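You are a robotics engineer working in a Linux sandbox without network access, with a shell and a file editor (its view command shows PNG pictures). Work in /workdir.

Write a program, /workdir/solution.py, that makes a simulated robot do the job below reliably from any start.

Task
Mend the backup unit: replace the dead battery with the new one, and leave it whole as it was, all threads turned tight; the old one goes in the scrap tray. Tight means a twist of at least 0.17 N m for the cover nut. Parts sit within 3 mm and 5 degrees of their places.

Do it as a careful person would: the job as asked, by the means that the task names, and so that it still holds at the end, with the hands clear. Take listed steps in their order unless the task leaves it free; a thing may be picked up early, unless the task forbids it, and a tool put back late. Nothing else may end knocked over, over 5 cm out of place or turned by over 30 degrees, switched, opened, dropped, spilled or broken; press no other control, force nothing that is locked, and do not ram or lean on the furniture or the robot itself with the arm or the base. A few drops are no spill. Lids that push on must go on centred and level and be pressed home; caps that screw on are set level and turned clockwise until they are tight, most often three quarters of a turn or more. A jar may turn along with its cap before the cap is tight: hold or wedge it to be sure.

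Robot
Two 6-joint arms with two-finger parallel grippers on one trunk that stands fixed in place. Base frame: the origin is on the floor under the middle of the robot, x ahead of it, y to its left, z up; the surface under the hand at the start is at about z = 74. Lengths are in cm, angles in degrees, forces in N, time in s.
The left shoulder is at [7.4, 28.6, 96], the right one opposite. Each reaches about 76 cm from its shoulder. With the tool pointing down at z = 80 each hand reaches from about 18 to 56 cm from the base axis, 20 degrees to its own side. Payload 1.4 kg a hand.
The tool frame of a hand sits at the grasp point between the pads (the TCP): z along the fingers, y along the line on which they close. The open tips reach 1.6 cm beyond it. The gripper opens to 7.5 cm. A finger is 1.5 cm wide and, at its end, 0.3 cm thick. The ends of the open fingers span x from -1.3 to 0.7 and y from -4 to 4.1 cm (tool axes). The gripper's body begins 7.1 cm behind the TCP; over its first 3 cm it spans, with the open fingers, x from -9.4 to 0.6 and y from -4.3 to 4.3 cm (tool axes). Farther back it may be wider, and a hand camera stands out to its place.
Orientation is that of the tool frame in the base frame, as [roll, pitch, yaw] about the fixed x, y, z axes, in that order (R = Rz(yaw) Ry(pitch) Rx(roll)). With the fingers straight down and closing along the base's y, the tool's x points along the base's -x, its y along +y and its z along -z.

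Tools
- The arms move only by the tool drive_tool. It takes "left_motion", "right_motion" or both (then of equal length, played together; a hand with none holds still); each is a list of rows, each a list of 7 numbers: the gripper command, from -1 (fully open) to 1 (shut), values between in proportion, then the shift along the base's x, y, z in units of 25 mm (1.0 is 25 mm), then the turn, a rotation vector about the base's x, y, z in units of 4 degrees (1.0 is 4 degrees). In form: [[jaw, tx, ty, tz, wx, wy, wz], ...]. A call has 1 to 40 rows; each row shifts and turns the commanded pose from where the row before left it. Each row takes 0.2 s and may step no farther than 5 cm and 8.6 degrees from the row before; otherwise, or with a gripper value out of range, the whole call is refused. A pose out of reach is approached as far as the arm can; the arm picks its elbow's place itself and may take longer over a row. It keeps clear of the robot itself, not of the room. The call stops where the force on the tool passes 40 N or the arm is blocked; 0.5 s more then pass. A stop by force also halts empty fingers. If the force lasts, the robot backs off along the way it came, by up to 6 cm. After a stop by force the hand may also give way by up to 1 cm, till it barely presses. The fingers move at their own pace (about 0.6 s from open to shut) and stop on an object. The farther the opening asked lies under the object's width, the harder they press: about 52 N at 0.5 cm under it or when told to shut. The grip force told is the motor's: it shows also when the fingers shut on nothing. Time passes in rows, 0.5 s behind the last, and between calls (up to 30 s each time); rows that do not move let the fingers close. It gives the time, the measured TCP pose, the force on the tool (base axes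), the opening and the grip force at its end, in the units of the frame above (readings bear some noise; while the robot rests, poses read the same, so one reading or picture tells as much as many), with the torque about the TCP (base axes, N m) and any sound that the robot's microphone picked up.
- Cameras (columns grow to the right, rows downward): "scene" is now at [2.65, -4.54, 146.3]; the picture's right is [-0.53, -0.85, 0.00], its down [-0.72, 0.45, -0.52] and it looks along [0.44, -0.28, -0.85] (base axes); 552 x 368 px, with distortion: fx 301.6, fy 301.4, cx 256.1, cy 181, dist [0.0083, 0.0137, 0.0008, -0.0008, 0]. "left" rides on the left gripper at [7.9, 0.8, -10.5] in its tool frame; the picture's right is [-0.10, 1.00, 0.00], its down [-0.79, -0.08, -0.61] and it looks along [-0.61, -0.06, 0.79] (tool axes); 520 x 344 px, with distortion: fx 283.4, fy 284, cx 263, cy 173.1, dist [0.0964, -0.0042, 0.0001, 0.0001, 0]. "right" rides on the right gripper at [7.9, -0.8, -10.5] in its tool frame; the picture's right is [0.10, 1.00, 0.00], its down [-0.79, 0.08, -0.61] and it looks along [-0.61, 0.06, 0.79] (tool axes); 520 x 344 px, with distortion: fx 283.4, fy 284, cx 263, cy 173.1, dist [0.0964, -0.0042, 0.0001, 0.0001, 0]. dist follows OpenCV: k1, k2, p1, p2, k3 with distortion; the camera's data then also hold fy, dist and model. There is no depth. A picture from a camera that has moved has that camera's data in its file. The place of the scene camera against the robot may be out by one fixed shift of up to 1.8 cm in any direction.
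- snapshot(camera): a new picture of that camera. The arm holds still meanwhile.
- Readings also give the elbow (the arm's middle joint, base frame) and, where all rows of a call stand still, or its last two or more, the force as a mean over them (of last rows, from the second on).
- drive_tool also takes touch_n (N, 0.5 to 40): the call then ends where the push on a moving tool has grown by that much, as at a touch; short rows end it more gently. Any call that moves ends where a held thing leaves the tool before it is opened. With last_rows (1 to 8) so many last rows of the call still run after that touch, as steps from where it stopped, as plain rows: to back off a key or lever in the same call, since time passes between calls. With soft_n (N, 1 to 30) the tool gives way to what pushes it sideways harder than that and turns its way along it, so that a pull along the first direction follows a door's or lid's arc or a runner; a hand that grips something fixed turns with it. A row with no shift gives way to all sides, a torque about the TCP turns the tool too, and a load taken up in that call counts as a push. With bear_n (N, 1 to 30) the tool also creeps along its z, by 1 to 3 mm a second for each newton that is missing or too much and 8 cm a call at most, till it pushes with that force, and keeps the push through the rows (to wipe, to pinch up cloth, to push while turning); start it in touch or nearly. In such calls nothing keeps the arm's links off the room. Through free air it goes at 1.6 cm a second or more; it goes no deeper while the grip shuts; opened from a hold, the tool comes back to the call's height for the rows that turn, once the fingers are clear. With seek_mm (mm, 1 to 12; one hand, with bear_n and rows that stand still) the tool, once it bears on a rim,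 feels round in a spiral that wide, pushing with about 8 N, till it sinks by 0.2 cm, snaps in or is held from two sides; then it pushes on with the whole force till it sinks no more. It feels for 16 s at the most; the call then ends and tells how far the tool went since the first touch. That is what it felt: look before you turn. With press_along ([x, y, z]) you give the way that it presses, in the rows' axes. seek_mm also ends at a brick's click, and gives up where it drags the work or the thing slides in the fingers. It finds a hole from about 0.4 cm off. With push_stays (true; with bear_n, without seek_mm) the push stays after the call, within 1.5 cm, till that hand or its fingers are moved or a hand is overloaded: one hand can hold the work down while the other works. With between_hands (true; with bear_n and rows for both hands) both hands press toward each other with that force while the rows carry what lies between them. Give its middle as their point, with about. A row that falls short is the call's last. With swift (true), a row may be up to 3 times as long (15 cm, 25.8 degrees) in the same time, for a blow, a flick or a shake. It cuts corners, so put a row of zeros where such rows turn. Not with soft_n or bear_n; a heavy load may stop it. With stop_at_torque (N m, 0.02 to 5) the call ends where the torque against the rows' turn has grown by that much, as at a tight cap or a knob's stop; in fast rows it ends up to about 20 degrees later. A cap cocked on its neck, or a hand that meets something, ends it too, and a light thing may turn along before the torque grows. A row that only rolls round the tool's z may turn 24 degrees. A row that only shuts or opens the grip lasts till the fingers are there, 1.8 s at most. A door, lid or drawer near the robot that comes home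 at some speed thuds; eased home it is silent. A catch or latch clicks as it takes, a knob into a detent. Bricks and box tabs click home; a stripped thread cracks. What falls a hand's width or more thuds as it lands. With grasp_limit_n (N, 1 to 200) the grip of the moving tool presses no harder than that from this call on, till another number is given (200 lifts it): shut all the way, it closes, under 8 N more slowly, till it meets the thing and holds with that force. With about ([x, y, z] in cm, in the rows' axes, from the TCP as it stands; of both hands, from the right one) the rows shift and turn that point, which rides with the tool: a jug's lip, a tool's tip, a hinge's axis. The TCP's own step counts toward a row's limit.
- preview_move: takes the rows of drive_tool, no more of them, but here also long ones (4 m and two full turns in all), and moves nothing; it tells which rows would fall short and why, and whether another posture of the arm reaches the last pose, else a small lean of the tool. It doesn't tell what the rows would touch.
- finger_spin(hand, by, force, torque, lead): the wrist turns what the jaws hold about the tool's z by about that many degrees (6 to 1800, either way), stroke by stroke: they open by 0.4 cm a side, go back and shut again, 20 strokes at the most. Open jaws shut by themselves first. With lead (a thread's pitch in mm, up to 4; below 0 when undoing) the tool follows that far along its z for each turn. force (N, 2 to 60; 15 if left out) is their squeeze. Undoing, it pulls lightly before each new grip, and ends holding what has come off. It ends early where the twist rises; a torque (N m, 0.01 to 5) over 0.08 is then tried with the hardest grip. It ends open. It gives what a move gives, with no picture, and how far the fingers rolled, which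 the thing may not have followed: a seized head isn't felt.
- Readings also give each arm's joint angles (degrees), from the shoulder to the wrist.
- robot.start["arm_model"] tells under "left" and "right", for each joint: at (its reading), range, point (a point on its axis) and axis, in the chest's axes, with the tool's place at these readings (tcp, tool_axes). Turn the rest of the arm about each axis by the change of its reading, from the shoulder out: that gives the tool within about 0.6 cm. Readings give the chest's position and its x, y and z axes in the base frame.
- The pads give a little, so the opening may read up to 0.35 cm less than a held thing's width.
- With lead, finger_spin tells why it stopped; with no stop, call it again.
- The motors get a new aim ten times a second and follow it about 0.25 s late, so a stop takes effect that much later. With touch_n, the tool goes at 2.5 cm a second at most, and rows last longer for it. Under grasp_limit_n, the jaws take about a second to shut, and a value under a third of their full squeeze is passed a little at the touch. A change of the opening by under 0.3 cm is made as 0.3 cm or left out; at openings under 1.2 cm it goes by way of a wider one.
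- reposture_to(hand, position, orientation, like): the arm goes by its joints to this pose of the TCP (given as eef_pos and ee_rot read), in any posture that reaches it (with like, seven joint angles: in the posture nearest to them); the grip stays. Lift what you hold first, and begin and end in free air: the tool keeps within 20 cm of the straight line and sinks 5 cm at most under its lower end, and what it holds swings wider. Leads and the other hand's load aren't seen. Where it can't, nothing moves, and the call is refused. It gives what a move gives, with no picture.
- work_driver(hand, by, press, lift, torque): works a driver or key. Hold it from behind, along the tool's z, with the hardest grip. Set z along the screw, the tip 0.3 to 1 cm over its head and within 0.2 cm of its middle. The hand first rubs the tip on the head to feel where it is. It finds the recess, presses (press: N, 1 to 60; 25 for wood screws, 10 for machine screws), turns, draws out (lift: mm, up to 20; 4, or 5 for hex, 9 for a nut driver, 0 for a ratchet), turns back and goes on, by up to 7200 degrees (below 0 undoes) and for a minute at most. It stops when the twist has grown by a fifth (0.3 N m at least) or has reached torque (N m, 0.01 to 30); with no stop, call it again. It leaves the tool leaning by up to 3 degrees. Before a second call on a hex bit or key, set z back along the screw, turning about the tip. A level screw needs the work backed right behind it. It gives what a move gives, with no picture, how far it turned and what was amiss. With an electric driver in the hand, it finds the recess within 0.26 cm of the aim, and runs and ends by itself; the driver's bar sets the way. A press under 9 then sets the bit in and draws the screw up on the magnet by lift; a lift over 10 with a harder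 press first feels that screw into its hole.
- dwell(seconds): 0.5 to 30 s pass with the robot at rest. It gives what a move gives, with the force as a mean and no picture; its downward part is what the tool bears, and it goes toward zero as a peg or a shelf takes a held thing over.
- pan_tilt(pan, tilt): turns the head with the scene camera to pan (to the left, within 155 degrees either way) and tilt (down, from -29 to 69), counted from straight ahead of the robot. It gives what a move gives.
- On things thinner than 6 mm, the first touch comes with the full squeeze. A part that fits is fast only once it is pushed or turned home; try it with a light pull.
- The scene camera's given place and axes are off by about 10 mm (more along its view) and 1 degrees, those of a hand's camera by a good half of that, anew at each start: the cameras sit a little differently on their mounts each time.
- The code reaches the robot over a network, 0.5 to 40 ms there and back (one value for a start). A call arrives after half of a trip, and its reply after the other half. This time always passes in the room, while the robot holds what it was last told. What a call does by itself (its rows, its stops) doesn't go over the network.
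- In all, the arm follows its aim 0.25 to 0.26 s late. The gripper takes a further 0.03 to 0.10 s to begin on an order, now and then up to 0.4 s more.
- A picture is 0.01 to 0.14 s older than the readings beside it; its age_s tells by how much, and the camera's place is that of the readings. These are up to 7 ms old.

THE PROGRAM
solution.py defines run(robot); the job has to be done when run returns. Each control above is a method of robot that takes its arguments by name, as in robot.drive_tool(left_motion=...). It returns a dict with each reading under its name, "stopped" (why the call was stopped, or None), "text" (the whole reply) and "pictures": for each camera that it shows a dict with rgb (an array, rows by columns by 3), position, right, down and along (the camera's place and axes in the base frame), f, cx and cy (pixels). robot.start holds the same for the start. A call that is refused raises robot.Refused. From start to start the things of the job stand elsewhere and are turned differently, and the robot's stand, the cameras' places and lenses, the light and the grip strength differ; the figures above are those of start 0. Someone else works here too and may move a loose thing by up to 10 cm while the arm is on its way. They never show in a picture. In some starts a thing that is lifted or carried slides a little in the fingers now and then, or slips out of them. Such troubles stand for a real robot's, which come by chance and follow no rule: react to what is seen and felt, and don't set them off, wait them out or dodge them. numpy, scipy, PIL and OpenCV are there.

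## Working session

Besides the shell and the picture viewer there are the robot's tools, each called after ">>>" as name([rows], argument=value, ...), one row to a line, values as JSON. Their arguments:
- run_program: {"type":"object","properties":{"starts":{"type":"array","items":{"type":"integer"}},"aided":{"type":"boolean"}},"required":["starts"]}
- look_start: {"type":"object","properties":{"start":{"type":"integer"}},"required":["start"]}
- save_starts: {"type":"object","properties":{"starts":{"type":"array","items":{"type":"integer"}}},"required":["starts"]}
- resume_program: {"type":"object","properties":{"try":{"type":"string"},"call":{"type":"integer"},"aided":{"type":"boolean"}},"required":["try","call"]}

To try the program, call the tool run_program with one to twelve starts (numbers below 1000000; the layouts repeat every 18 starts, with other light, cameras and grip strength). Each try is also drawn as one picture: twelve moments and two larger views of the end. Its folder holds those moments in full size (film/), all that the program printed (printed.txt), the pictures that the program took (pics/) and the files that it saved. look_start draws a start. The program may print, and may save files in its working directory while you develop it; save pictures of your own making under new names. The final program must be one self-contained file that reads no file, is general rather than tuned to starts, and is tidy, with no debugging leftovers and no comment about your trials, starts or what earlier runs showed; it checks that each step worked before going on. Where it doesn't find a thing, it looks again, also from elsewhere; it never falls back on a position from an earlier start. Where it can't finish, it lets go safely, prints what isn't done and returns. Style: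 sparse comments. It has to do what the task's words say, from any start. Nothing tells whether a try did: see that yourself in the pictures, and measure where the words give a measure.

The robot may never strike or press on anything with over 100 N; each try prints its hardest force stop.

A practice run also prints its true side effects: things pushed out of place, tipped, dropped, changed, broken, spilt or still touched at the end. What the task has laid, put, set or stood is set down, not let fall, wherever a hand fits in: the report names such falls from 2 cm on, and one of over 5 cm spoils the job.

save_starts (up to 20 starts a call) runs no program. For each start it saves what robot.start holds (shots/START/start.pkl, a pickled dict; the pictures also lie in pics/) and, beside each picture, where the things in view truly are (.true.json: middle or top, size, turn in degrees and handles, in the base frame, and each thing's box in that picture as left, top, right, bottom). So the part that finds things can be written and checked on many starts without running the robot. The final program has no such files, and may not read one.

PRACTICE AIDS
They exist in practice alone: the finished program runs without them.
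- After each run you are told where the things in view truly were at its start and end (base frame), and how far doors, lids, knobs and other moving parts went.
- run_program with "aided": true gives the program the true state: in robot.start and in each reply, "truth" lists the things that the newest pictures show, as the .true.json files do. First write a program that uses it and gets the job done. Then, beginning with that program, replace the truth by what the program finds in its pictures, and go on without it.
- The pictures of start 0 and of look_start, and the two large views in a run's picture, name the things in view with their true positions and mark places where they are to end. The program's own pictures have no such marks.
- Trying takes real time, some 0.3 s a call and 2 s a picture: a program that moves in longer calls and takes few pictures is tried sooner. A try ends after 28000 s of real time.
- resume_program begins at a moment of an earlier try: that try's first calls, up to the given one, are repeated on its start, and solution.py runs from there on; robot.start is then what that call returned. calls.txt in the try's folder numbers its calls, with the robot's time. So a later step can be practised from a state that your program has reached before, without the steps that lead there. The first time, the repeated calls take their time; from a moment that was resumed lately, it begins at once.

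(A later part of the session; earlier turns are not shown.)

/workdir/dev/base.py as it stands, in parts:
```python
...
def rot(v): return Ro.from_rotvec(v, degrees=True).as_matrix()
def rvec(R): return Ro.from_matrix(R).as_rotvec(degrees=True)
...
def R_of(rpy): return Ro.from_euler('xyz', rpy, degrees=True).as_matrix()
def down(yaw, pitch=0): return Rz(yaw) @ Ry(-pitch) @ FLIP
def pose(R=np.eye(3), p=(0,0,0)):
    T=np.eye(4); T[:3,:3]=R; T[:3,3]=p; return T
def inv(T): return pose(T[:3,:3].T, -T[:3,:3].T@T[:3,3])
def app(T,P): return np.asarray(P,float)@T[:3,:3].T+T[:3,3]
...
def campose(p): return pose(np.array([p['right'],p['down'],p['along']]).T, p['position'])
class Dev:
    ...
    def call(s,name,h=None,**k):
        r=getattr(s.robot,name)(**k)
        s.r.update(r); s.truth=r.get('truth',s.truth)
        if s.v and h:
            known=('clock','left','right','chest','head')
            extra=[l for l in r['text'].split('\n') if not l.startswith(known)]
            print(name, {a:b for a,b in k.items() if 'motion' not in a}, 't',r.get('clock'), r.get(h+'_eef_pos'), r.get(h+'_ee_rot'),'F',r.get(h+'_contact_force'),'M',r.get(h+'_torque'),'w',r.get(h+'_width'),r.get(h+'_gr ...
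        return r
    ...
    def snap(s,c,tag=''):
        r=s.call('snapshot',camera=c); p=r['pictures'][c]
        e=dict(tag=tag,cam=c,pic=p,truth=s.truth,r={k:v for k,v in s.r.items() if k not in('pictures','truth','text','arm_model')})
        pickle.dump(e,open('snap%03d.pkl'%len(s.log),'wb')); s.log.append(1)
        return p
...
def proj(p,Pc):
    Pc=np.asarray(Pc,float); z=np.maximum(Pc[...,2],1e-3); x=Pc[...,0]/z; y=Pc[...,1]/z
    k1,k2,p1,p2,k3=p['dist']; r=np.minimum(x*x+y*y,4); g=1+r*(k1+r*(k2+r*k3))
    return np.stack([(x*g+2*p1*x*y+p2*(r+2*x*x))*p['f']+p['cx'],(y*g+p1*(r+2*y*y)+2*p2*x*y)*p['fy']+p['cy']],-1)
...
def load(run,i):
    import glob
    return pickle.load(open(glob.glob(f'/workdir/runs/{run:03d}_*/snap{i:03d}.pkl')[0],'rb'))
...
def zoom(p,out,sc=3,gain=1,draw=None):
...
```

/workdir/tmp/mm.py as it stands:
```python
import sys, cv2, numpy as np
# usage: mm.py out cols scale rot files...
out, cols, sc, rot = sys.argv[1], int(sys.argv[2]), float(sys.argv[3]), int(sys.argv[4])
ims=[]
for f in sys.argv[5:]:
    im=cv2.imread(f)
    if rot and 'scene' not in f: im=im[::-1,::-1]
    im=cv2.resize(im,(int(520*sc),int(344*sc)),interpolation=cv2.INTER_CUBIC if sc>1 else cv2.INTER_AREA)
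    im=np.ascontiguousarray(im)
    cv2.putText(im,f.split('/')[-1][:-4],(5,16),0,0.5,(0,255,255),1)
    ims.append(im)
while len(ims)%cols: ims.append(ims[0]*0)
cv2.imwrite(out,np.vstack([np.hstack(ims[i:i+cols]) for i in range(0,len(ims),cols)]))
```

View /workdir/tmp/a.png

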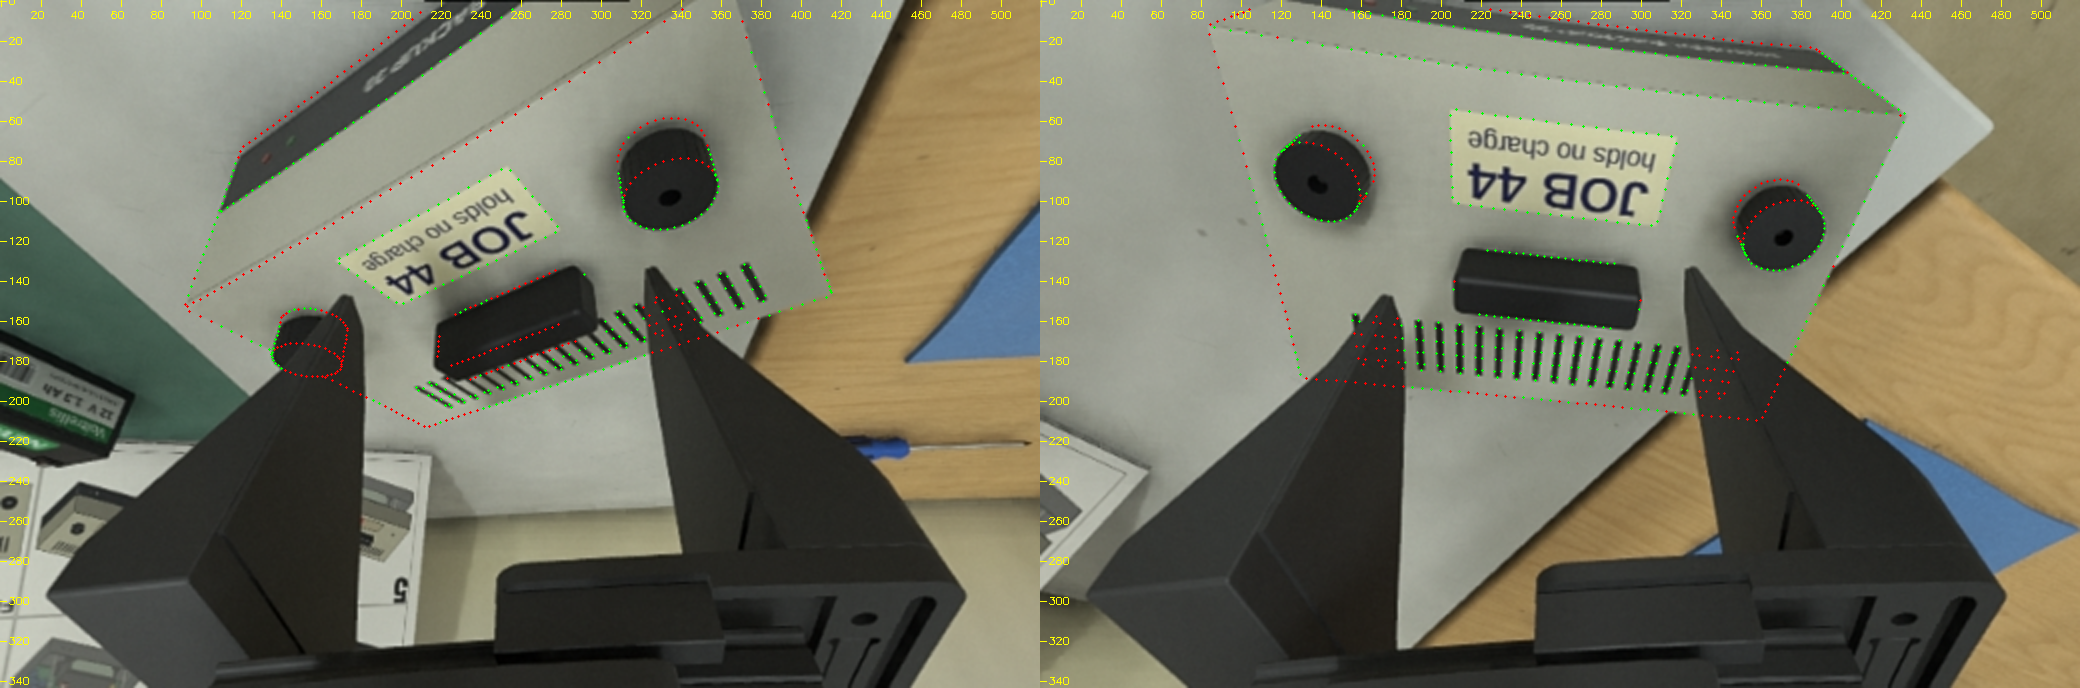

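```bash
cd /workdir; cat > tmp/g.py <<'E'
import sys; sys.path.insert(0,'dev')
from base import *
for i,n in ((0,'a'),(2,'b')):
    e=load(5,i); im=zoom(e['pic'],None,4,1.8); cv2.imwrite(f'tmp/{n}.png',np.vstack([im[:24],im[480:]]))
E
python3 tmp/g.py
```

```text
(no output)
```

View /workdir/tmp/a.png

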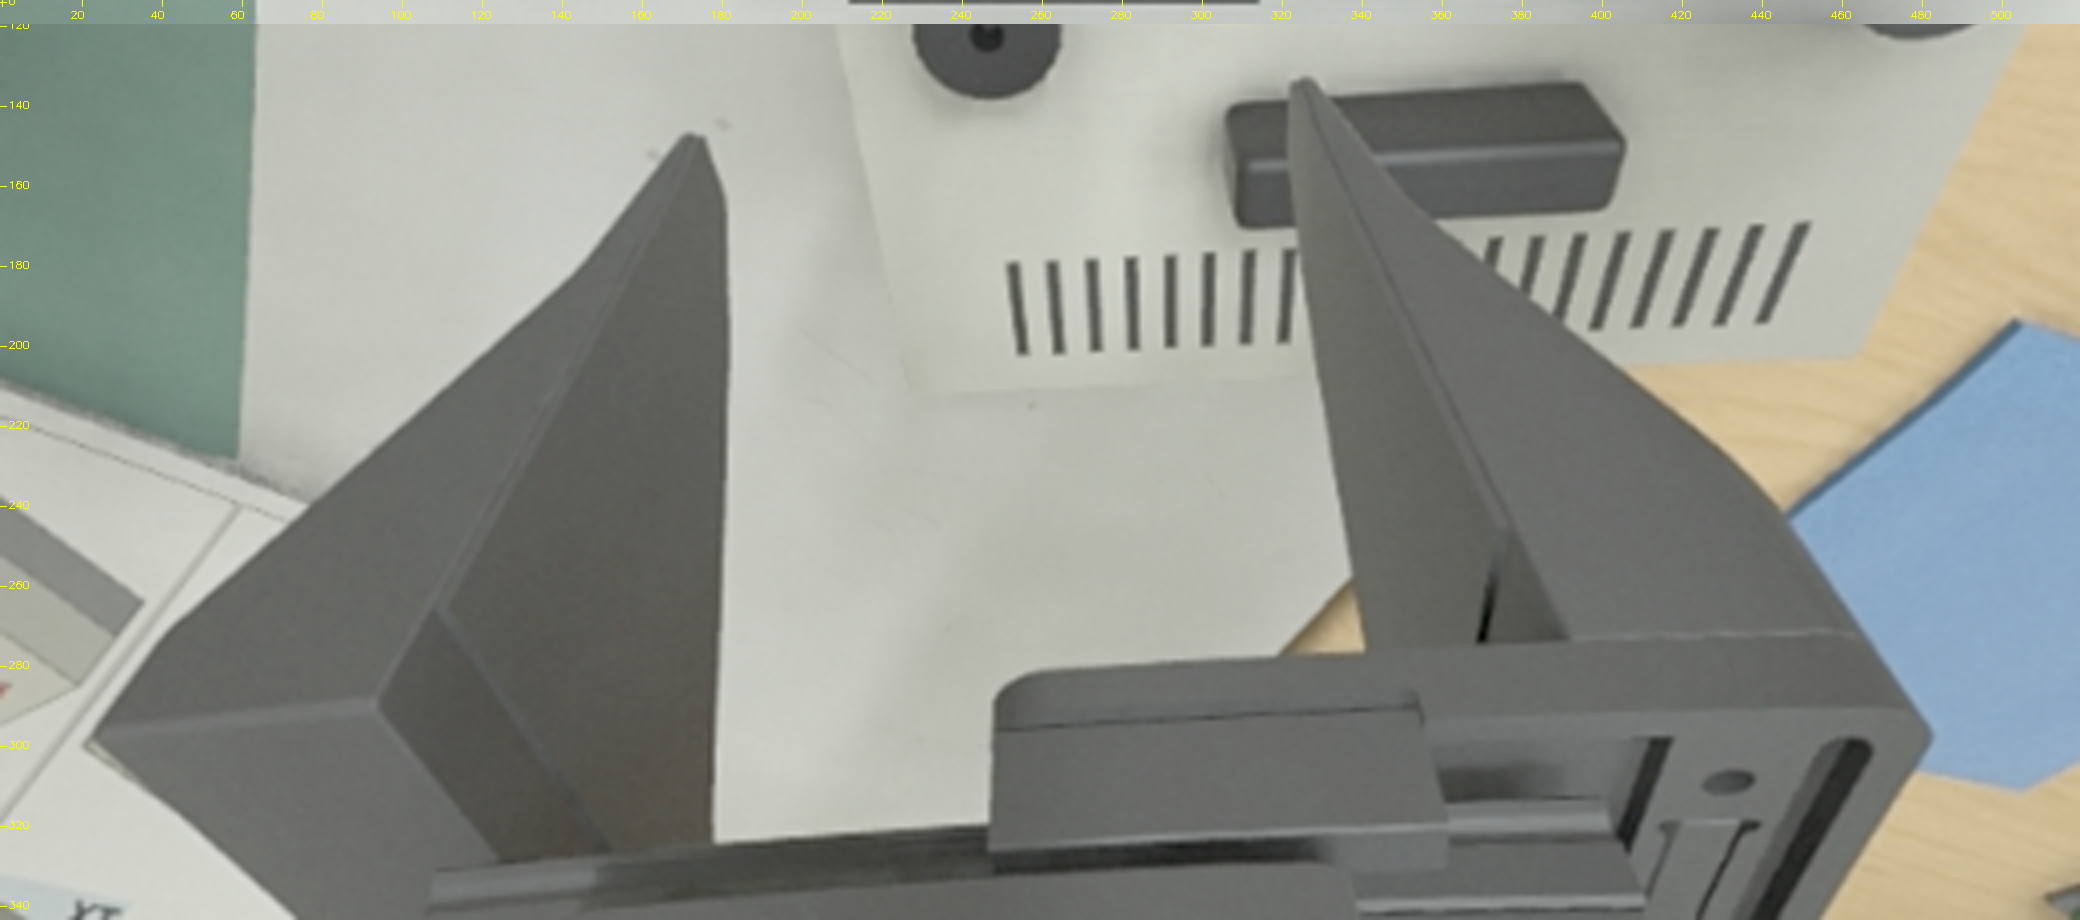

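View /workdir/tmp/b.png

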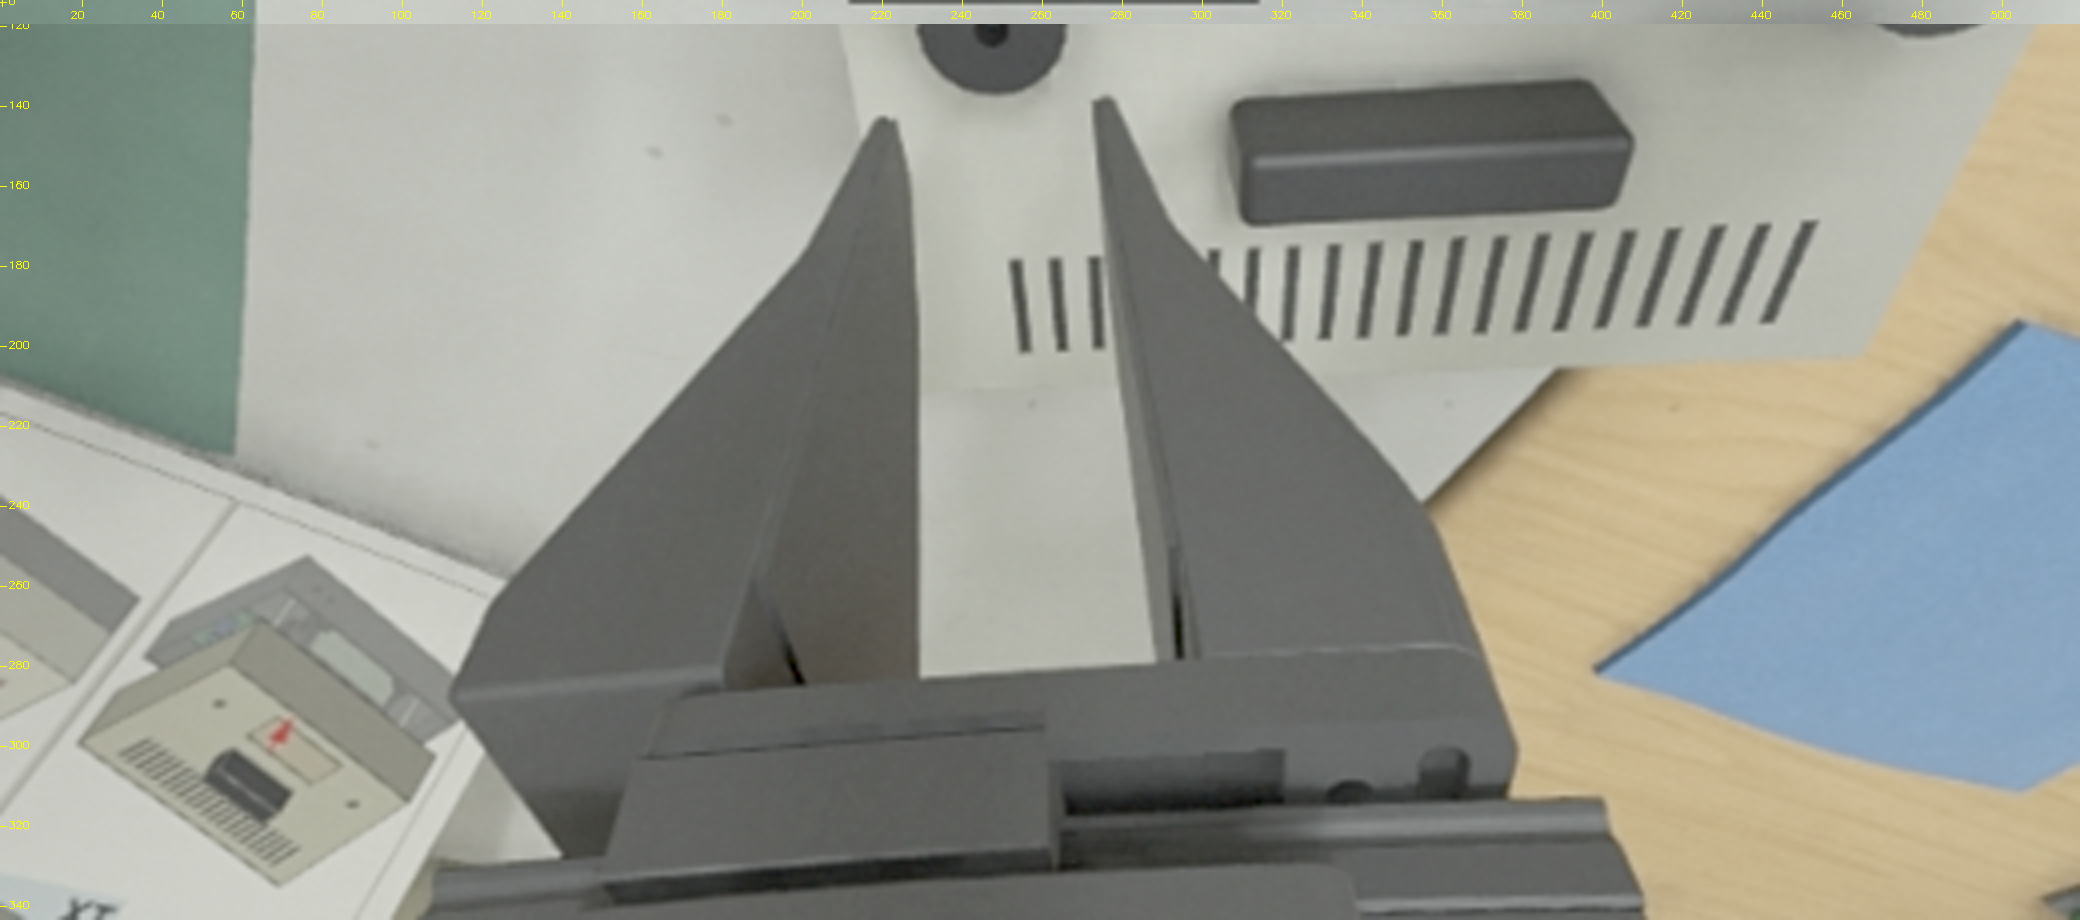

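```bash
cd /workdir; cat > tmp/g.py <<'E'
import sys; sys.path.insert(0,'dev')
from base import *
from scipy.optimize import least_squares
A=dict(tO=[(685,135),(1312,78),(877,120),(1112,98)], tI=[(703,138),(1290,82),(895,120),(1092,101)], far=[(726,205),(1288,160),(911,180),(1097,170)],
 knee=[(578,268),(1415,205),(808,248),(1170,225)], knee2=[(165,632),(1740,465),(490,605),(1425,505)], base=[(85,738),None,(448,695),None], baseR=[None,(1932,735),None,(1518,750)],
 pad=[(437,605),(1505,525),(755,582),(1175,540)], padb=[(378,708),None,(722,670),None], rack=[None,(992,852),None,(606,880)], rack2=[None,(1420,708),None,(1045,727)], rack3=[None,(998,730),None,(640,760)])
e=load(5,0); p=e['pic']; C0=inv(pose(R_of(e['r']['left_ee_rot']),e['r']['left_eef_pos']))@campose(p)
print(C0)
sh=[(-1,7.49),(1,7.49),(-1,2.48),(1,2.48)]
def f(x):
    C=C0@twist(x[:6]); r=list(x[:3]/1)+list(x[3:6]/1)
    for i,(k,v) in enumerate(A.items()):
        P=x[6+3*i:9+3*i]
        for (s,w),q in zip(sh,v):
            if q is None: continue
            uv=np.array([q[0]/4,(q[1]-24)/4+120])-.375
            r+=list(proj(p,app(inv(C),[P[0],s*(P[1]+w/2),P[2]]))-uv)
    r+=[ (x[6+3+2]-1.6)*30, (x[6+3]-0)*1]
    return np.array(r)
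def twist(x): return pose(rot(x[:3]),x[3:6])
r=least_squares(f,np.zeros(6+3*len(A)))
print(r.x[:6], (C0@twist(r.x[:6]))[:3,3], r.fun)
for i,k in enumerate(A): print(k,r.x[6+3*i:9+3*i])
E
python3 tmp/g.py
```

```text
[[ -0.1   -0.79  -0.61   7.94]
 [  1.    -0.08  -0.06   0.9 ]
 [ -0.    -0.61   0.79 -10.44]
 [  0.     0.     0.     1.  ]]
[-0.06  0.28  0.97  0.58  0.55 -0.67] [  7.86   1.47 -11.31] [-0.06  0.28  0.97  0.58  0.55 -0.67  0.06  0.93 -1.93 -0.42 -1.62  0.21  0.27 -0.4  -0.01  0.32 -1.42 -0.3  -1.32  0.31  0.05 -0.03  0.16  0.23 -1.54 -2.1  -1.23  2.17
  0.09 -0.01  0.02  2.04 -3.63 -1.84 -2.65  1.82  0.55 -1.38  1.49 -2.5   7.65  5.24  3.3  -4.75 -2.69  0.65 -0.02 -0.16  0.02  0.16  0.01  0.37 -0.02 -0.38  0.23  1.42
 -1.33 -1.14 -1.37 -0.7   0.19  0.68 -0.03 -0.25  0.02  0.26 -0.07 -0.86  0.09  0.87 -0.03 -0.55  0.04  0.56 -0.02 -0.29  0.03  0.29  0.03  0.08]
tO [0.04 0.39 1.73]
tI [0.08 0.11 1.6 ]
far [-0.97  0.09  1.54]
knee [ 0.1   0.9  -1.14]
knee2 [ 0.64  2.29 -5.71]
base [ 0.57  2.38 -6.56]
baseR [ 0.08  2.58 -7.26]
pad [ 0.28  0.49 -5.61]
padb [ 0.43  0.46 -6.5 ]
rack [ 0.25 -3.44 -7.79]
rack2 [ 0.45 -0.56 -7.15]
rack3 [ 0.35 -3.4  -7.07]
```

```bash
cd /workdir; cat > solution.py <<'E'
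import sys; sys.path.insert(0,'/workdir/dev')
from base import *
def both(D,TL,TR,jaw,still=2):
    n=1; mv={}
    for h,T in (('left',TL),('right',TR)):
        C=D.T(h); mv[h]=(T[:3,3]-C[:3,3],rvec(T[:3,:3]@C[:3,:3].T)) if T is not None else (np.zeros(3),np.zeros(3))
        n=max(n,int(max(np.linalg.norm(mv[h][0])/4,np.linalg.norm(mv[h][1])/8))+1)
    D.call('drive_tool','left',**{h+'_motion':[[jaw,*map(float,d/n/2.5),*map(float,w/n/4)]]*n+[[jaw,0,0,0,0,0,0]]*still for h,(d,w) in mv.items()})
def run(robot):
    D=Dev(robot)
    for w in (5.5,3.5):
        both(D,None,None,1-2*w/7.5,3); D.snap('left'); D.snap('right')
    both(D,pose(down(15),[24,40,103]),pose(down(-15),[24,-40,103]),-1)
    D.snap('scene')
    D.call('pan_tilt',pan=0,tilt=55); D.snap('scene')
    print(time.process_time())
E
```

```text
(no output)
```

>>> run_program(starts=[0,1,2,3,5,7,8,10,11,14,15,17], aided=true)

```text
start 0: the program ran to its end; ended at 8 s after 10 calls; force stops 0; side effects: none; picture: runs/006_start0/film.png
truly, at the start (base frame, cm): backup unit case middle [49.4, -6.7, 78.9], turned -157.0 degrees; new battery middle [31.5, -49.3, 76.8], turned 148.0 degrees; backup unit cover middle [49.4, -6.7, 81.5], turned -157.0 degrees; cover nut middle [54.8, -1.0, 83.6], turned -157.0 degrees; cover nut middle [41.6, -6.6, 83.6], turned -157.0 degrees; scrap tray middle [14.4, -50.8, 75.7], turned -140.0 degrees; backup unit leaflet middle [47.0, -58.8, 87.3], turned -135.0 degrees
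truly, at the end (base frame, cm): backup unit case middle [49.4, -6.7, 78.9], turned -157.0 degrees; new battery middle [31.5, -49.3, 76.8], turned 148.0 degrees; backup unit cover middle [49.4, -6.7, 81.5], turned -157.0 degrees; cover nut middle [54.8, -1.0, 83.6], turned -157.0 degrees; cover nut middle [41.6, -6.6, 83.6], turned -157.0 degrees; scrap tray middle [14.4, -50.8, 75.7], turned -140.0 degrees; backup unit leaflet middle [47.0, -58.8, 87.3], turned -135.0 degrees
drive_tool {} t 1.9 [26.83, 6.04, 99.57] [-180.0, 0.9, 179.7] F [0.0, 0.7, 0.4] M [-0.01, 0.02, -0.02] w 5.5 0.1 []
drive_tool {} t 3.5 [26.83, 6.04, 99.57] [-180.0, 0.9, 179.7] F [-0.2, -0.2, -0.1] M [-0.02, 0.03, -0.01] w 3.5 0.1 []
drive_tool {} t 6.4 [24.01, 40.24, 102.9] [179.3, 0.4, -164.8] F [-2.5, -2.4, -2.6] M [0.12, -0.05, 0.08] w 7.5 0.1 []
0.31772363

start 1: the program ran to its end; ended at 7 s after 10 calls; force stops 0; side effects: none; picture: runs/006_start1/film.png
truly, at the start (base frame, cm): backup unit case middle [49.9, 37.2, 78.9], turned -91.0 degrees; new battery middle [58.3, 1.0, 76.8], turned -102.0 degrees; backup unit cover middle [49.9, 37.2, 81.5], turned -91.0 degrees; cover nut middle [47.0, 44.4, 83.6], turned -91.0 degrees; cover nut middle [46.7, 30.0, 83.6], turned -91.0 degrees; scrap tray top [50.8, -18.9, 74.4], turned -72.0 degrees; scrap tray middle [50.8, -18.9, 75.7], turned -72.0 degrees; folded orange t-shirt middle [50.7, -47.7, 76.9], turned -89.0 degrees; folded orange t-shirt middle [52.5, -48.4, 74.9], turned -91.0 degrees
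truly, at the end (base frame, cm): backup unit case middle [49.9, 37.2, 78.9], turned -91.0 degrees; new battery middle [58.3, 1.0, 76.8], turned -102.0 degrees; backup unit cover middle [49.9, 37.2, 81.5], turned -91.0 degrees; cover nut middle [47.0, 44.4, 83.6], turned -91.0 degrees; cover nut middle [46.7, 30.0, 83.6], turned -91.0 degrees; scrap tray top [50.8, -18.9, 74.4], turned -72.0 degrees; folded orange t-shirt middle [50.7, -47.7, 76.9], turned -89.0 degrees; folded orange t-shirt middle [52.5, -48.4, 74.9], turned -91.0 degrees; scrap tray middle [50.8, -18.9, 75.7], turned -72.0 degrees
drive_tool {} t 1.5 [25.78, 38.36, 99.45] [179.2, 0.1, -179.8] F [-0.4, -0.1, 0.1] M [-0.01, 0.02, 0.03] w 5.51 0.0 []
drive_tool {} t 3.1 [25.78, 38.35, 99.45] [179.2, 0.1, -179.8] F [0.1, 0.7, 0.4] M [-0.02, -0.01, 0.02] w 3.5 0.0 []
drive_tool {} t 5.2 [23.89, 40.11, 102.64] [179.6, -0.7, -165.5] F [-0.3, -0.7, -1.8] M [0.1, 0.0, -0.06] w 7.49 0.0 []
0.31464446

start 2: the program ran to its end; ended at 7 s after 10 calls; force stops 0; side effects: none; picture: runs/006_start2/film.png
truly, at the start (base frame, cm): backup unit case middle [50.8, 20.7, 78.9], turned -62.0 degrees; new battery middle [56.7, 1.4, 76.8], turned -100.0 degrees; backup unit cover middle [50.8, 20.7, 81.5], turned -62.0 degrees; cover nut middle [44.6, 25.6, 83.6], turned -62.0 degrees; cover nut middle [51.5, 12.9, 83.6], turned -62.0 degrees; scrap tray top [41.3, -10.6, 74.4], turned -83.0 degrees; scrap tray middle [41.3, -10.6, 75.7], turned -83.0 degrees
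truly, at the end (base frame, cm): backup unit case middle [50.8, 20.7, 78.9], turned -62.0 degrees; new battery middle [56.7, 1.4, 76.8], turned -100.0 degrees; backup unit cover middle [50.8, 20.7, 81.5], turned -62.0 degrees; cover nut middle [44.6, 25.6, 83.6], turned -62.0 degrees; cover nut middle [51.5, 12.9, 83.6], turned -62.0 degrees; scrap tray top [41.3, -10.6, 74.4], turned -83.0 degrees; folded orange t-shirt middle [50.7, -42.7, 76.9], turned -89.0 degrees; folded orange t-shirt middle [52.5, -43.4, 74.9], turned -91.0 degrees; scrap tray middle [41.3, -10.6, 75.7], turned -83.0 degrees
drive_tool {} t 1.5 [31.74, 23.92, 103.09] [179.7, 0.8, -180.0] F [0.3, 0.4, 0.9] M [0.01, -0.02, -0.01] w 5.51 0.1 []
drive_tool {} t 3.1 [31.74, 23.92, 103.09] [179.7, 0.8, -180.0] F [-0.1, 1.0, -0.3] M [-0.01, 0.0, 0.02] w 3.5 0.1 []
drive_tool {} t 6.1 [24.24, 40.06, 102.97] [179.5, -0.2, -165.2] F [2.9, 0.3, 2.3] M [0.02, 0.05, 0.05] w 7.51 0.0 []
0.29992519

start 3: the program ran to its end; ended at 8 s after 10 calls; force stops 0; side effects: none; picture: runs/006_start3/film.png
truly, at the start (base frame, cm): backup unit case middle [52.1, 17.9, 78.9], turned -73.0 degrees; new battery middle [70.9, -13.6, 76.8], turned -85.0 degrees; backup unit cover middle [52.1, 17.9, 81.5], turned -73.0 degrees; cover nut middle [47.0, 23.8, 83.6], turned -73.0 degrees; cover nut middle [51.3, 10.1, 83.6], turned -73.0 degrees; scrap tray top [50.9, -23.6, 74.4], turned -93.0 degrees; scrap tray middle [50.9, -23.6, 75.7], turned -93.0 degrees
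truly, at the end (base frame, cm): backup unit case middle [52.1, 17.9, 78.9], turned -73.0 degrees; new battery middle [70.9, -13.6, 76.8], turned -85.0 degrees; backup unit cover middle [52.1, 17.9, 81.5], turned -73.0 degrees; cover nut middle [47.0, 23.8, 83.6], turned -73.0 degrees; cover nut middle [51.3, 10.1, 83.6], turned -73.0 degrees; scrap tray top [50.9, -23.6, 74.4], turned -93.0 degrees; scrap tray middle [50.9, -23.6, 75.7], turned -93.0 degrees
drive_tool {} t 1.5 [30.54, 24.96, 99.5] [-179.3, 0.3, 180.0] F [0.4, -0.3, -0.4] M [-0.01, 0.0, -0.01] w 5.5 0.1 []
drive_tool {} t 3.4 [30.54, 24.97, 99.5] [-179.3, 0.3, 180.0] F [0.4, 0.8, 0.0] M [-0.01, 0.0, 0.02] w 3.5 0.0 []
drive_tool {} t 6.4 [24.16, 39.74, 102.68] [-179.8, -0.3, -164.9] F [-0.3, -0.9, -2.2] M [-0.01, -0.04, 0.08] w 7.5 0.1 []
0.340562189

start 5: the program ran to its end; ended at 7 s after 10 calls; force stops 0; side effects: none; picture: runs/006_start5/film.png
truly, at the start (base frame, cm): backup unit case middle [49.9, 29.5, 78.9], turned -61.0 degrees; new battery middle [70.7, -4.6, 76.8], turned -3.0 degrees; backup unit cover middle [49.9, 29.6, 81.5], turned -61.0 degrees; cover nut middle [43.7, 34.3, 83.6], turned -61.0 degrees; cover nut middle [50.7, 21.8, 83.6], turned -61.0 degrees; scrap tray top [53.2, -22.2, 74.4], turned -122.0 degrees; scrap tray middle [53.2, -22.2, 75.7], turned -122.0 degrees
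truly, at the end (base frame, cm): backup unit case middle [49.9, 29.5, 78.9], turned -61.0 degrees; new battery middle [70.7, -4.6, 76.8], turned -3.0 degrees; backup unit cover middle [49.9, 29.6, 81.5], turned -61.0 degrees; cover nut middle [43.7, 34.3, 83.6], turned -61.0 degrees; cover nut middle [50.7, 21.8, 83.6], turned -61.0 degrees; scrap tray top [53.2, -22.2, 74.4], turned -122.0 degrees; scrap tray middle [53.2, -22.2, 75.7], turned -122.0 degrees
drive_tool {} t 1.5 [32.05, 35.0, 99.52] [179.4, 0.6, 180.0] F [-0.9, -0.3, 0.5] M [0.0, -0.01, 0.01] w 5.51 0.0 []
drive_tool {} t 3.1 [32.05, 35.0, 99.51] [179.4, 0.6, -179.9] F [0.1, 0.1, 0.0] M [-0.04, -0.03, 0.02] w 3.5 0.1 []
drive_tool {} t 6.2 [24.39, 40.16, 102.84] [179.6, 0.1, -165.1] F [2.7, -0.3, 1.7] M [0.09, -0.01, 0.04] w 7.5 0.0 []
0.303844789

start 7: the program ran to its end; ended at 7 s after 10 calls; force stops 0; side effects: none; picture: runs/006_start7/film.png
truly, at the start (base frame, cm): backup unit case middle [49.1, 10.2, 78.9], turned -73.0 degrees; new battery middle [73.8, 11.2, 76.8], turned -47.0 degrees; backup unit cover middle [49.1, 10.2, 81.5], turned -73.0 degrees; cover nut middle [44.0, 16.1, 83.6], turned -73.0 degrees; cover nut middle [48.3, 2.4, 83.6], turned -73.0 degrees; scrap tray top [70.2, -6.9, 74.4], turned -34.0 degrees
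truly, at the end (base frame, cm): backup unit case middle [49.1, 10.2, 78.9], turned -73.0 degrees; new battery middle [73.8, 11.2, 76.8], turned -47.0 degrees; backup unit cover middle [49.1, 10.2, 81.5], turned -73.0 degrees; cover nut middle [44.0, 16.1, 83.6], turned -73.0 degrees; cover nut middle [48.3, 2.4, 83.6], turned -73.0 degrees; scrap tray top [70.2, -6.9, 74.4], turned -34.0 degrees; screen cloth middle [16.2, 59.0, 74.3], its own corners [[17.2, 44.7, 74.3], [30.3, 59.4, 74.3], [15.5, 72.7, 74.3], [2.4, 57.9, 74.3]], 100% lying open; screwdriver middle [36.4, 74.2, 75.1], turned -135.0 degrees
drive_tool {} t 1.6 [29.38, 15.82, 99.54] [-179.1, 0.4, 179.8] F [-0.1, 0.9, -0.4] M [0.0, 0.0, 0.01] w 5.51 0.0 []
drive_tool {} t 3.4 [29.38, 15.82, 99.54] [-179.1, 0.4, 179.8] F [0.0, -0.3, 0.3] M [-0.02, -0.01, 0.02] w 3.49 0.1 []
drive_tool {} t 6.0 [23.98, 40.05, 102.91] [179.6, 0.6, -164.9] F [-1.7, -1.7, -2.7] M [0.08, -0.09, 0.06] w 7.49 0.0 []
0.32268216

start 8: the program ran to its end; ended at 7 s after 10 calls; force stops 0; side effects: none; picture: runs/006_start8/film.png
truly, at the start (base frame, cm): backup unit case middle [53.0, 13.8, 78.9], turned -66.0 degrees; new battery middle [59.2, -5.5, 76.8], turned -91.0 degrees; backup unit cover middle [53.0, 13.8, 81.5], turned -66.0 degrees; cover nut middle [47.3, 19.1, 83.6], turned -66.0 degrees; cover nut middle [53.1, 5.9, 83.6], turned -66.0 degrees; scrap tray top [44.8, -17.2, 74.4], turned -86.0 degrees; scrap tray middle [44.8, -17.2, 75.7], turned -86.0 degrees
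truly, at the end (base frame, cm): backup unit case middle [53.0, 13.8, 78.9], turned -66.0 degrees; new battery middle [59.2, -5.5, 76.8], turned -91.0 degrees; backup unit cover middle [53.0, 13.8, 81.5], turned -66.0 degrees; cover nut middle [47.3, 19.1, 83.6], turned -66.0 degrees; cover nut middle [53.1, 5.9, 83.6], turned -66.0 degrees; scrap tray top [44.8, -17.2, 74.4], turned -86.0 degrees; folded orange t-shirt middle [50.7, -47.7, 76.9], turned -89.0 degrees; folded orange t-shirt middle [52.5, -48.4, 74.9], turned -91.0 degrees; scrap tray middle [44.8, -17.2, 75.7], turned -86.0 degrees
drive_tool {} t 1.5 [28.03, 17.51, 99.54] [179.7, -1.3, 179.8] F [-0.1, -0.6, 0.3] M [-0.01, -0.02, -0.01] w 5.51 0.0 []
drive_tool {} t 3.1 [28.03, 17.52, 99.54] [179.7, -1.3, 179.8] F [-0.4, 0.4, -0.2] M [0.02, 0.01, -0.01] w 3.51 0.1 []
drive_tool {} t 6.0 [23.97, 39.99, 102.8] [179.4, 0.5, -164.7] F [-2.9, -2.3, -2.1] M [0.06, -0.02, 0.06] w 7.51 0.0 []
0.33904149

start 10: the program ran to its end; ended at 7 s after 10 calls; force stops 0; side effects: none; picture: runs/006_start10/film.png
truly, at the start (base frame, cm): backup unit case middle [53.8, 20.4, 78.9], turned -148.0 degrees; new battery middle [59.6, 0.3, 76.8], turned -72.0 degrees; backup unit cover middle [53.8, 20.4, 81.5], turned -148.0 degrees; cover nut middle [58.3, 26.8, 83.6], turned -148.0 degrees; cover nut middle [46.1, 19.2, 83.6], turned -148.0 degrees; scrap tray top [42.3, -15.9, 74.4], turned -84.0 degrees; scrap tray middle [42.3, -15.9, 75.7], turned -84.0 degrees
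truly, at the end (base frame, cm): backup unit case middle [53.8, 20.4, 78.9], turned -148.0 degrees; new battery middle [59.6, 0.3, 76.8], turned -72.0 degrees; backup unit cover middle [53.8, 20.4, 81.5], turned -148.0 degrees; cover nut middle [58.3, 26.8, 83.6], turned -148.0 degrees; cover nut middle [46.1, 19.2, 83.6], turned -148.0 degrees; scrap tray top [42.3, -15.9, 74.4], turned -84.0 degrees; folded orange t-shirt middle [50.7, -42.7, 76.9], turned -89.0 degrees; folded orange t-shirt middle [52.5, -43.4, 74.9], turned -91.0 degrees; scrap tray middle [42.3, -15.9, 75.7], turned -84.0 degrees
drive_tool {} t 1.5 [20.62, 51.41, 101.75] [178.5, -0.4, -179.9] F [0.4, 0.0, -0.6] M [-0.02, 0.01, 0.02] w 5.51 0.0 []
drive_tool {} t 3.1 [20.63, 51.41, 101.74] [178.5, -0.4, -179.9] F [0.4, 0.1, -0.6] M [0.04, 0.01, 0.01] w 3.49 0.0 []
drive_tool {} t 6.1 [24.13, 40.29, 103.03] [179.4, 0.1, -165.0] F [1.0, 1.6, 0.7] M [0.11, -0.02, 0.0] w 7.51 0.1 []
0.31862245

start 11: the program ran to its end; ended at 8 s after 10 calls; force stops 0; side effects: none; picture: runs/006_start11/film.png
truly, at the start (base frame, cm): backup unit case middle [42.2, 29.3, 78.9], turned -112.0 degrees; new battery middle [54.7, -5.0, 76.8], turned 151.0 degrees; backup unit cover middle [42.2, 29.3, 81.5], turned -112.0 degrees; cover nut middle [42.0, 37.1, 83.6], turned -112.0 degrees; cover nut middle [36.6, 23.8, 83.6], turned -112.0 degrees; scrap tray top [47.3, -23.1, 74.4], turned -67.0 degrees; scrap tray middle [47.3, -23.1, 75.7], turned -67.0 degrees
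truly, at the end (base frame, cm): backup unit case middle [42.2, 29.3, 78.9], turned -112.0 degrees; new battery middle [54.7, -5.0, 76.8], turned 151.0 degrees; backup unit cover middle [42.2, 29.3, 81.5], turned -112.0 degrees; cover nut middle [42.0, 37.1, 83.6], turned -112.0 degrees; cover nut middle [36.6, 23.8, 83.6], turned -112.0 degrees; scrap tray top [47.3, -23.1, 74.4], turned -67.0 degrees; folded orange t-shirt middle [45.7, -52.7, 76.9], turned -89.0 degrees; folded orange t-shirt middle [47.5, -53.4, 74.9], turned -91.0 degrees; scrap tray middle [47.3, -23.1, 75.7], turned -67.0 degrees
drive_tool {} t 1.6 [28.08, 27.98, 102.15] [179.6, 0.3, -180.0] F [0.2, -0.1, -0.2] M [0.02, -0.02, 0.01] w 5.5 0.0 []
drive_tool {} t 3.1 [28.08, 27.99, 102.15] [179.6, 0.3, -180.0] F [-0.1, -0.4, -0.6] M [0.01, -0.01, -0.01] w 3.5 0.1 []
drive_tool {} t 6.3 [24.11, 39.93, 102.83] [179.7, 0.4, -165.0] F [-2.2, -3.3, -2.8] M [0.03, -0.05, 0.06] w 7.5 0.0 []
0.33420744

start 14: the program ran to its end; ended at 7 s after 10 calls; force stops 0; side effects: none; picture: runs/006_start14/film.png
truly, at the start (base frame, cm): backup unit case middle [55.3, 17.8, 78.9], turned -112.0 degrees; new battery middle [73.0, -1.5, 76.8], turned -92.0 degrees; backup unit cover middle [55.3, 17.8, 81.5], turned -112.0 degrees; cover nut middle [55.1, 25.6, 83.6], turned -112.0 degrees; cover nut middle [49.7, 12.3, 83.6], turned -112.0 degrees; scrap tray top [63.1, -17.1, 74.4], turned -88.0 degrees
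truly, at the end (base frame, cm): backup unit case middle [55.3, 17.8, 78.9], turned -112.0 degrees; new battery middle [73.0, -1.5, 76.8], turned -92.0 degrees; backup unit cover middle [55.3, 17.8, 81.5], turned -112.0 degrees; cover nut middle [55.1, 25.6, 83.6], turned -112.0 degrees; cover nut middle [49.7, 12.3, 83.6], turned -112.0 degrees; scrap tray top [63.1, -17.1, 74.4], turned -88.0 degrees
drive_tool {} t 1.6 [32.5, 22.53, 99.44] [-179.8, 0.3, -179.9] F [-0.6, -0.1, 0.2] M [-0.02, 0.01, 0.03] w 5.5 0.1 []
drive_tool {} t 3.2 [32.5, 22.53, 99.44] [-179.8, 0.3, -179.9] F [0.2, 0.5, -0.4] M [0.0, -0.03, 0.0] w 3.5 0.1 []
drive_tool {} t 6.2 [24.12, 39.93, 102.64] [179.8, -0.6, -164.8] F [0.4, -0.5, -1.9] M [0.07, -0.03, 0.03] w 7.49 0.0 []
0.32323859

start 15: the program ran to its end; ended at 7 s after 10 calls; force stops 0; side effects: none; picture: runs/006_start15/film.png
truly, at the start (base frame, cm): backup unit case middle [46.5, 18.6, 78.9], turned -97.0 degrees; new battery middle [69.4, 9.7, 76.8], turned -44.0 degrees; backup unit cover middle [46.5, 18.6, 81.5], turned -97.0 degrees; cover nut middle [44.3, 26.1, 83.6], turned -97.0 degrees; cover nut middle [42.5, 11.8, 83.6], turned -97.0 degrees; scrap tray top [66.8, -13.0, 74.4], turned -50.0 degrees
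truly, at the end (base frame, cm): backup unit case middle [46.5, 18.6, 78.9], turned -97.0 degrees; new battery middle [69.4, 9.7, 76.8], turned -44.0 degrees; backup unit cover middle [46.5, 18.6, 81.5], turned -97.0 degrees; cover nut middle [44.3, 26.1, 83.6], turned -97.0 degrees; cover nut middle [42.5, 11.8, 83.6], turned -97.0 degrees; scrap tray top [66.8, -13.0, 74.4], turned -50.0 degrees; screen cloth middle [9.2, 59.0, 74.3], its own corners [[10.1, 44.7, 74.3], [23.2, 59.4, 74.3], [8.4, 72.7, 74.3], [-4.7, 57.9, 74.3]], 100% lying open; screwdriver middle [29.3, 74.2, 75.1], turned -135.0 degrees; swab cap middle [52.3, 53.1, 133.3], turned 45.0 degrees
drive_tool {} t 1.5 [30.96, 24.74, 99.56] [-179.1, 1.1, -179.9] F [0.2, -1.5, -0.8] M [0.01, -0.02, -0.02] w 5.5 0.0 []
drive_tool {} t 3.1 [30.96, 24.75, 99.56] [-179.1, 1.1, -179.9] F [0.9, -0.3, -0.7] M [0.0, 0.02, 0.01] w 3.49 0.1 []
drive_tool {} t 6.0 [23.92, 39.81, 102.44] [-179.8, -0.6, -165.1] F [-0.4, -1.5, -2.1] M [0.04, -0.07, 0.04] w 7.49 0.0 []
0.33336769

start 17: the program ran to its end; ended at 7 s after 10 calls; force stops 0; side effects: none; picture: runs/006_start17/film.png
truly, at the start (base frame, cm): backup unit case middle [52.5, 19.7, 78.9], turned -72.0 degrees; new battery middle [71.9, -8.2, 76.8], turned 147.0 degrees; backup unit cover middle [52.5, 19.7, 81.5], turned -72.0 degrees; cover nut middle [47.3, 25.6, 83.6], turned -72.0 degrees; cover nut middle [51.7, 11.9, 83.6], turned -72.0 degrees; scrap tray top [53.6, -26.1, 74.4], turned -88.0 degrees; scrap tray middle [53.6, -26.1, 75.7], turned -88.0 degrees
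truly, at the end (base frame, cm): backup unit case middle [52.5, 19.7, 78.9], turned -72.0 degrees; new battery middle [71.9, -8.2, 76.8], turned 147.0 degrees; backup unit cover middle [52.5, 19.7, 81.5], turned -72.0 degrees; cover nut middle [47.3, 25.6, 83.6], turned -72.0 degrees; cover nut middle [51.7, 11.9, 83.6], turned -72.0 degrees; scrap tray top [53.6, -26.1, 74.4], turned -88.0 degrees; scrap tray middle [53.6, -26.1, 75.7], turned -88.0 degrees
drive_tool {} t 1.5 [30.93, 24.58, 99.51] [-179.3, 0.5, -179.9] F [0.7, 0.2, 0.4] M [0.03, 0.0, -0.02] w 5.5 0.1 []
drive_tool {} t 3.1 [30.93, 24.59, 99.51] [-179.3, 0.5, -179.9] F [0.4, 0.2, -0.5] M [-0.01, 0.03, 0.04] w 3.5 0.0 []
drive_tool {} t 6.0 [24.07, 39.73, 102.71] [-179.8, -0.3, -165.2] F [-0.2, -0.2, -1.3] M [-0.01, -0.04, 0.01] w 7.49 0.0 []
0.31752392
```

```bash
cd /workdir; ls -lt --time-style=full-iso runs/*/calls.txt | head -12;  python3 tmp/mm.py tmp/a.png 3 1.1 1 $(for r in $(ls -d runs/* | tail -12); do ls $r/pics/*scene.png | tail -1; done)
```

```text
-rw-r--r-- 1 agent agent 539 1970-01-01 00:00:00.000000000 +0000 runs/003_start0/calls.txt
-rw-r--r-- 1 agent agent 423 1970-01-01 00:00:00.000000000 +0000 runs/004_start4/calls.txt
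-rw-r--r-- 1 agent agent 446 1970-01-01 00:00:00.000000000 +0000 runs/005_start4/calls.txt
-rw-r--r-- 1 agent agent 177 1970-01-01 00:00:00.000000000 +0000 runs/006_start0/calls.txt
-rw-r--r-- 1 agent agent 177 1970-01-01 00:00:00.000000000 +0000 runs/006_start1/calls.txt
-rw-r--r-- 1 agent agent 177 1970-01-01 00:00:00.000000000 +0000 runs/006_start10/calls.txt
-rw-r--r-- 1 agent agent 177 1970-01-01 00:00:00.000000000 +0000 runs/006_start11/calls.txt
-rw-r--r-- 1 agent agent 177 1970-01-01 00:00:00.000000000 +0000 runs/006_start14/calls.txt
-rw-r--r-- 1 agent agent 177 1970-01-01 00:00:00.000000000 +0000 runs/006_start15/calls.txt
-rw-r--r-- 1 agent agent 177 1970-01-01 00:00:00.000000000 +0000 runs/006_start17/calls.txt
-rw-r--r-- 1 agent agent 177 1970-01-01 00:00:00.000000000 +0000 runs/006_start2/calls.txt
-rw-r--r-- 1 agent agent 177 1970-01-01 00:00:00.000000000 +0000 runs/006_start3/calls.txt
```

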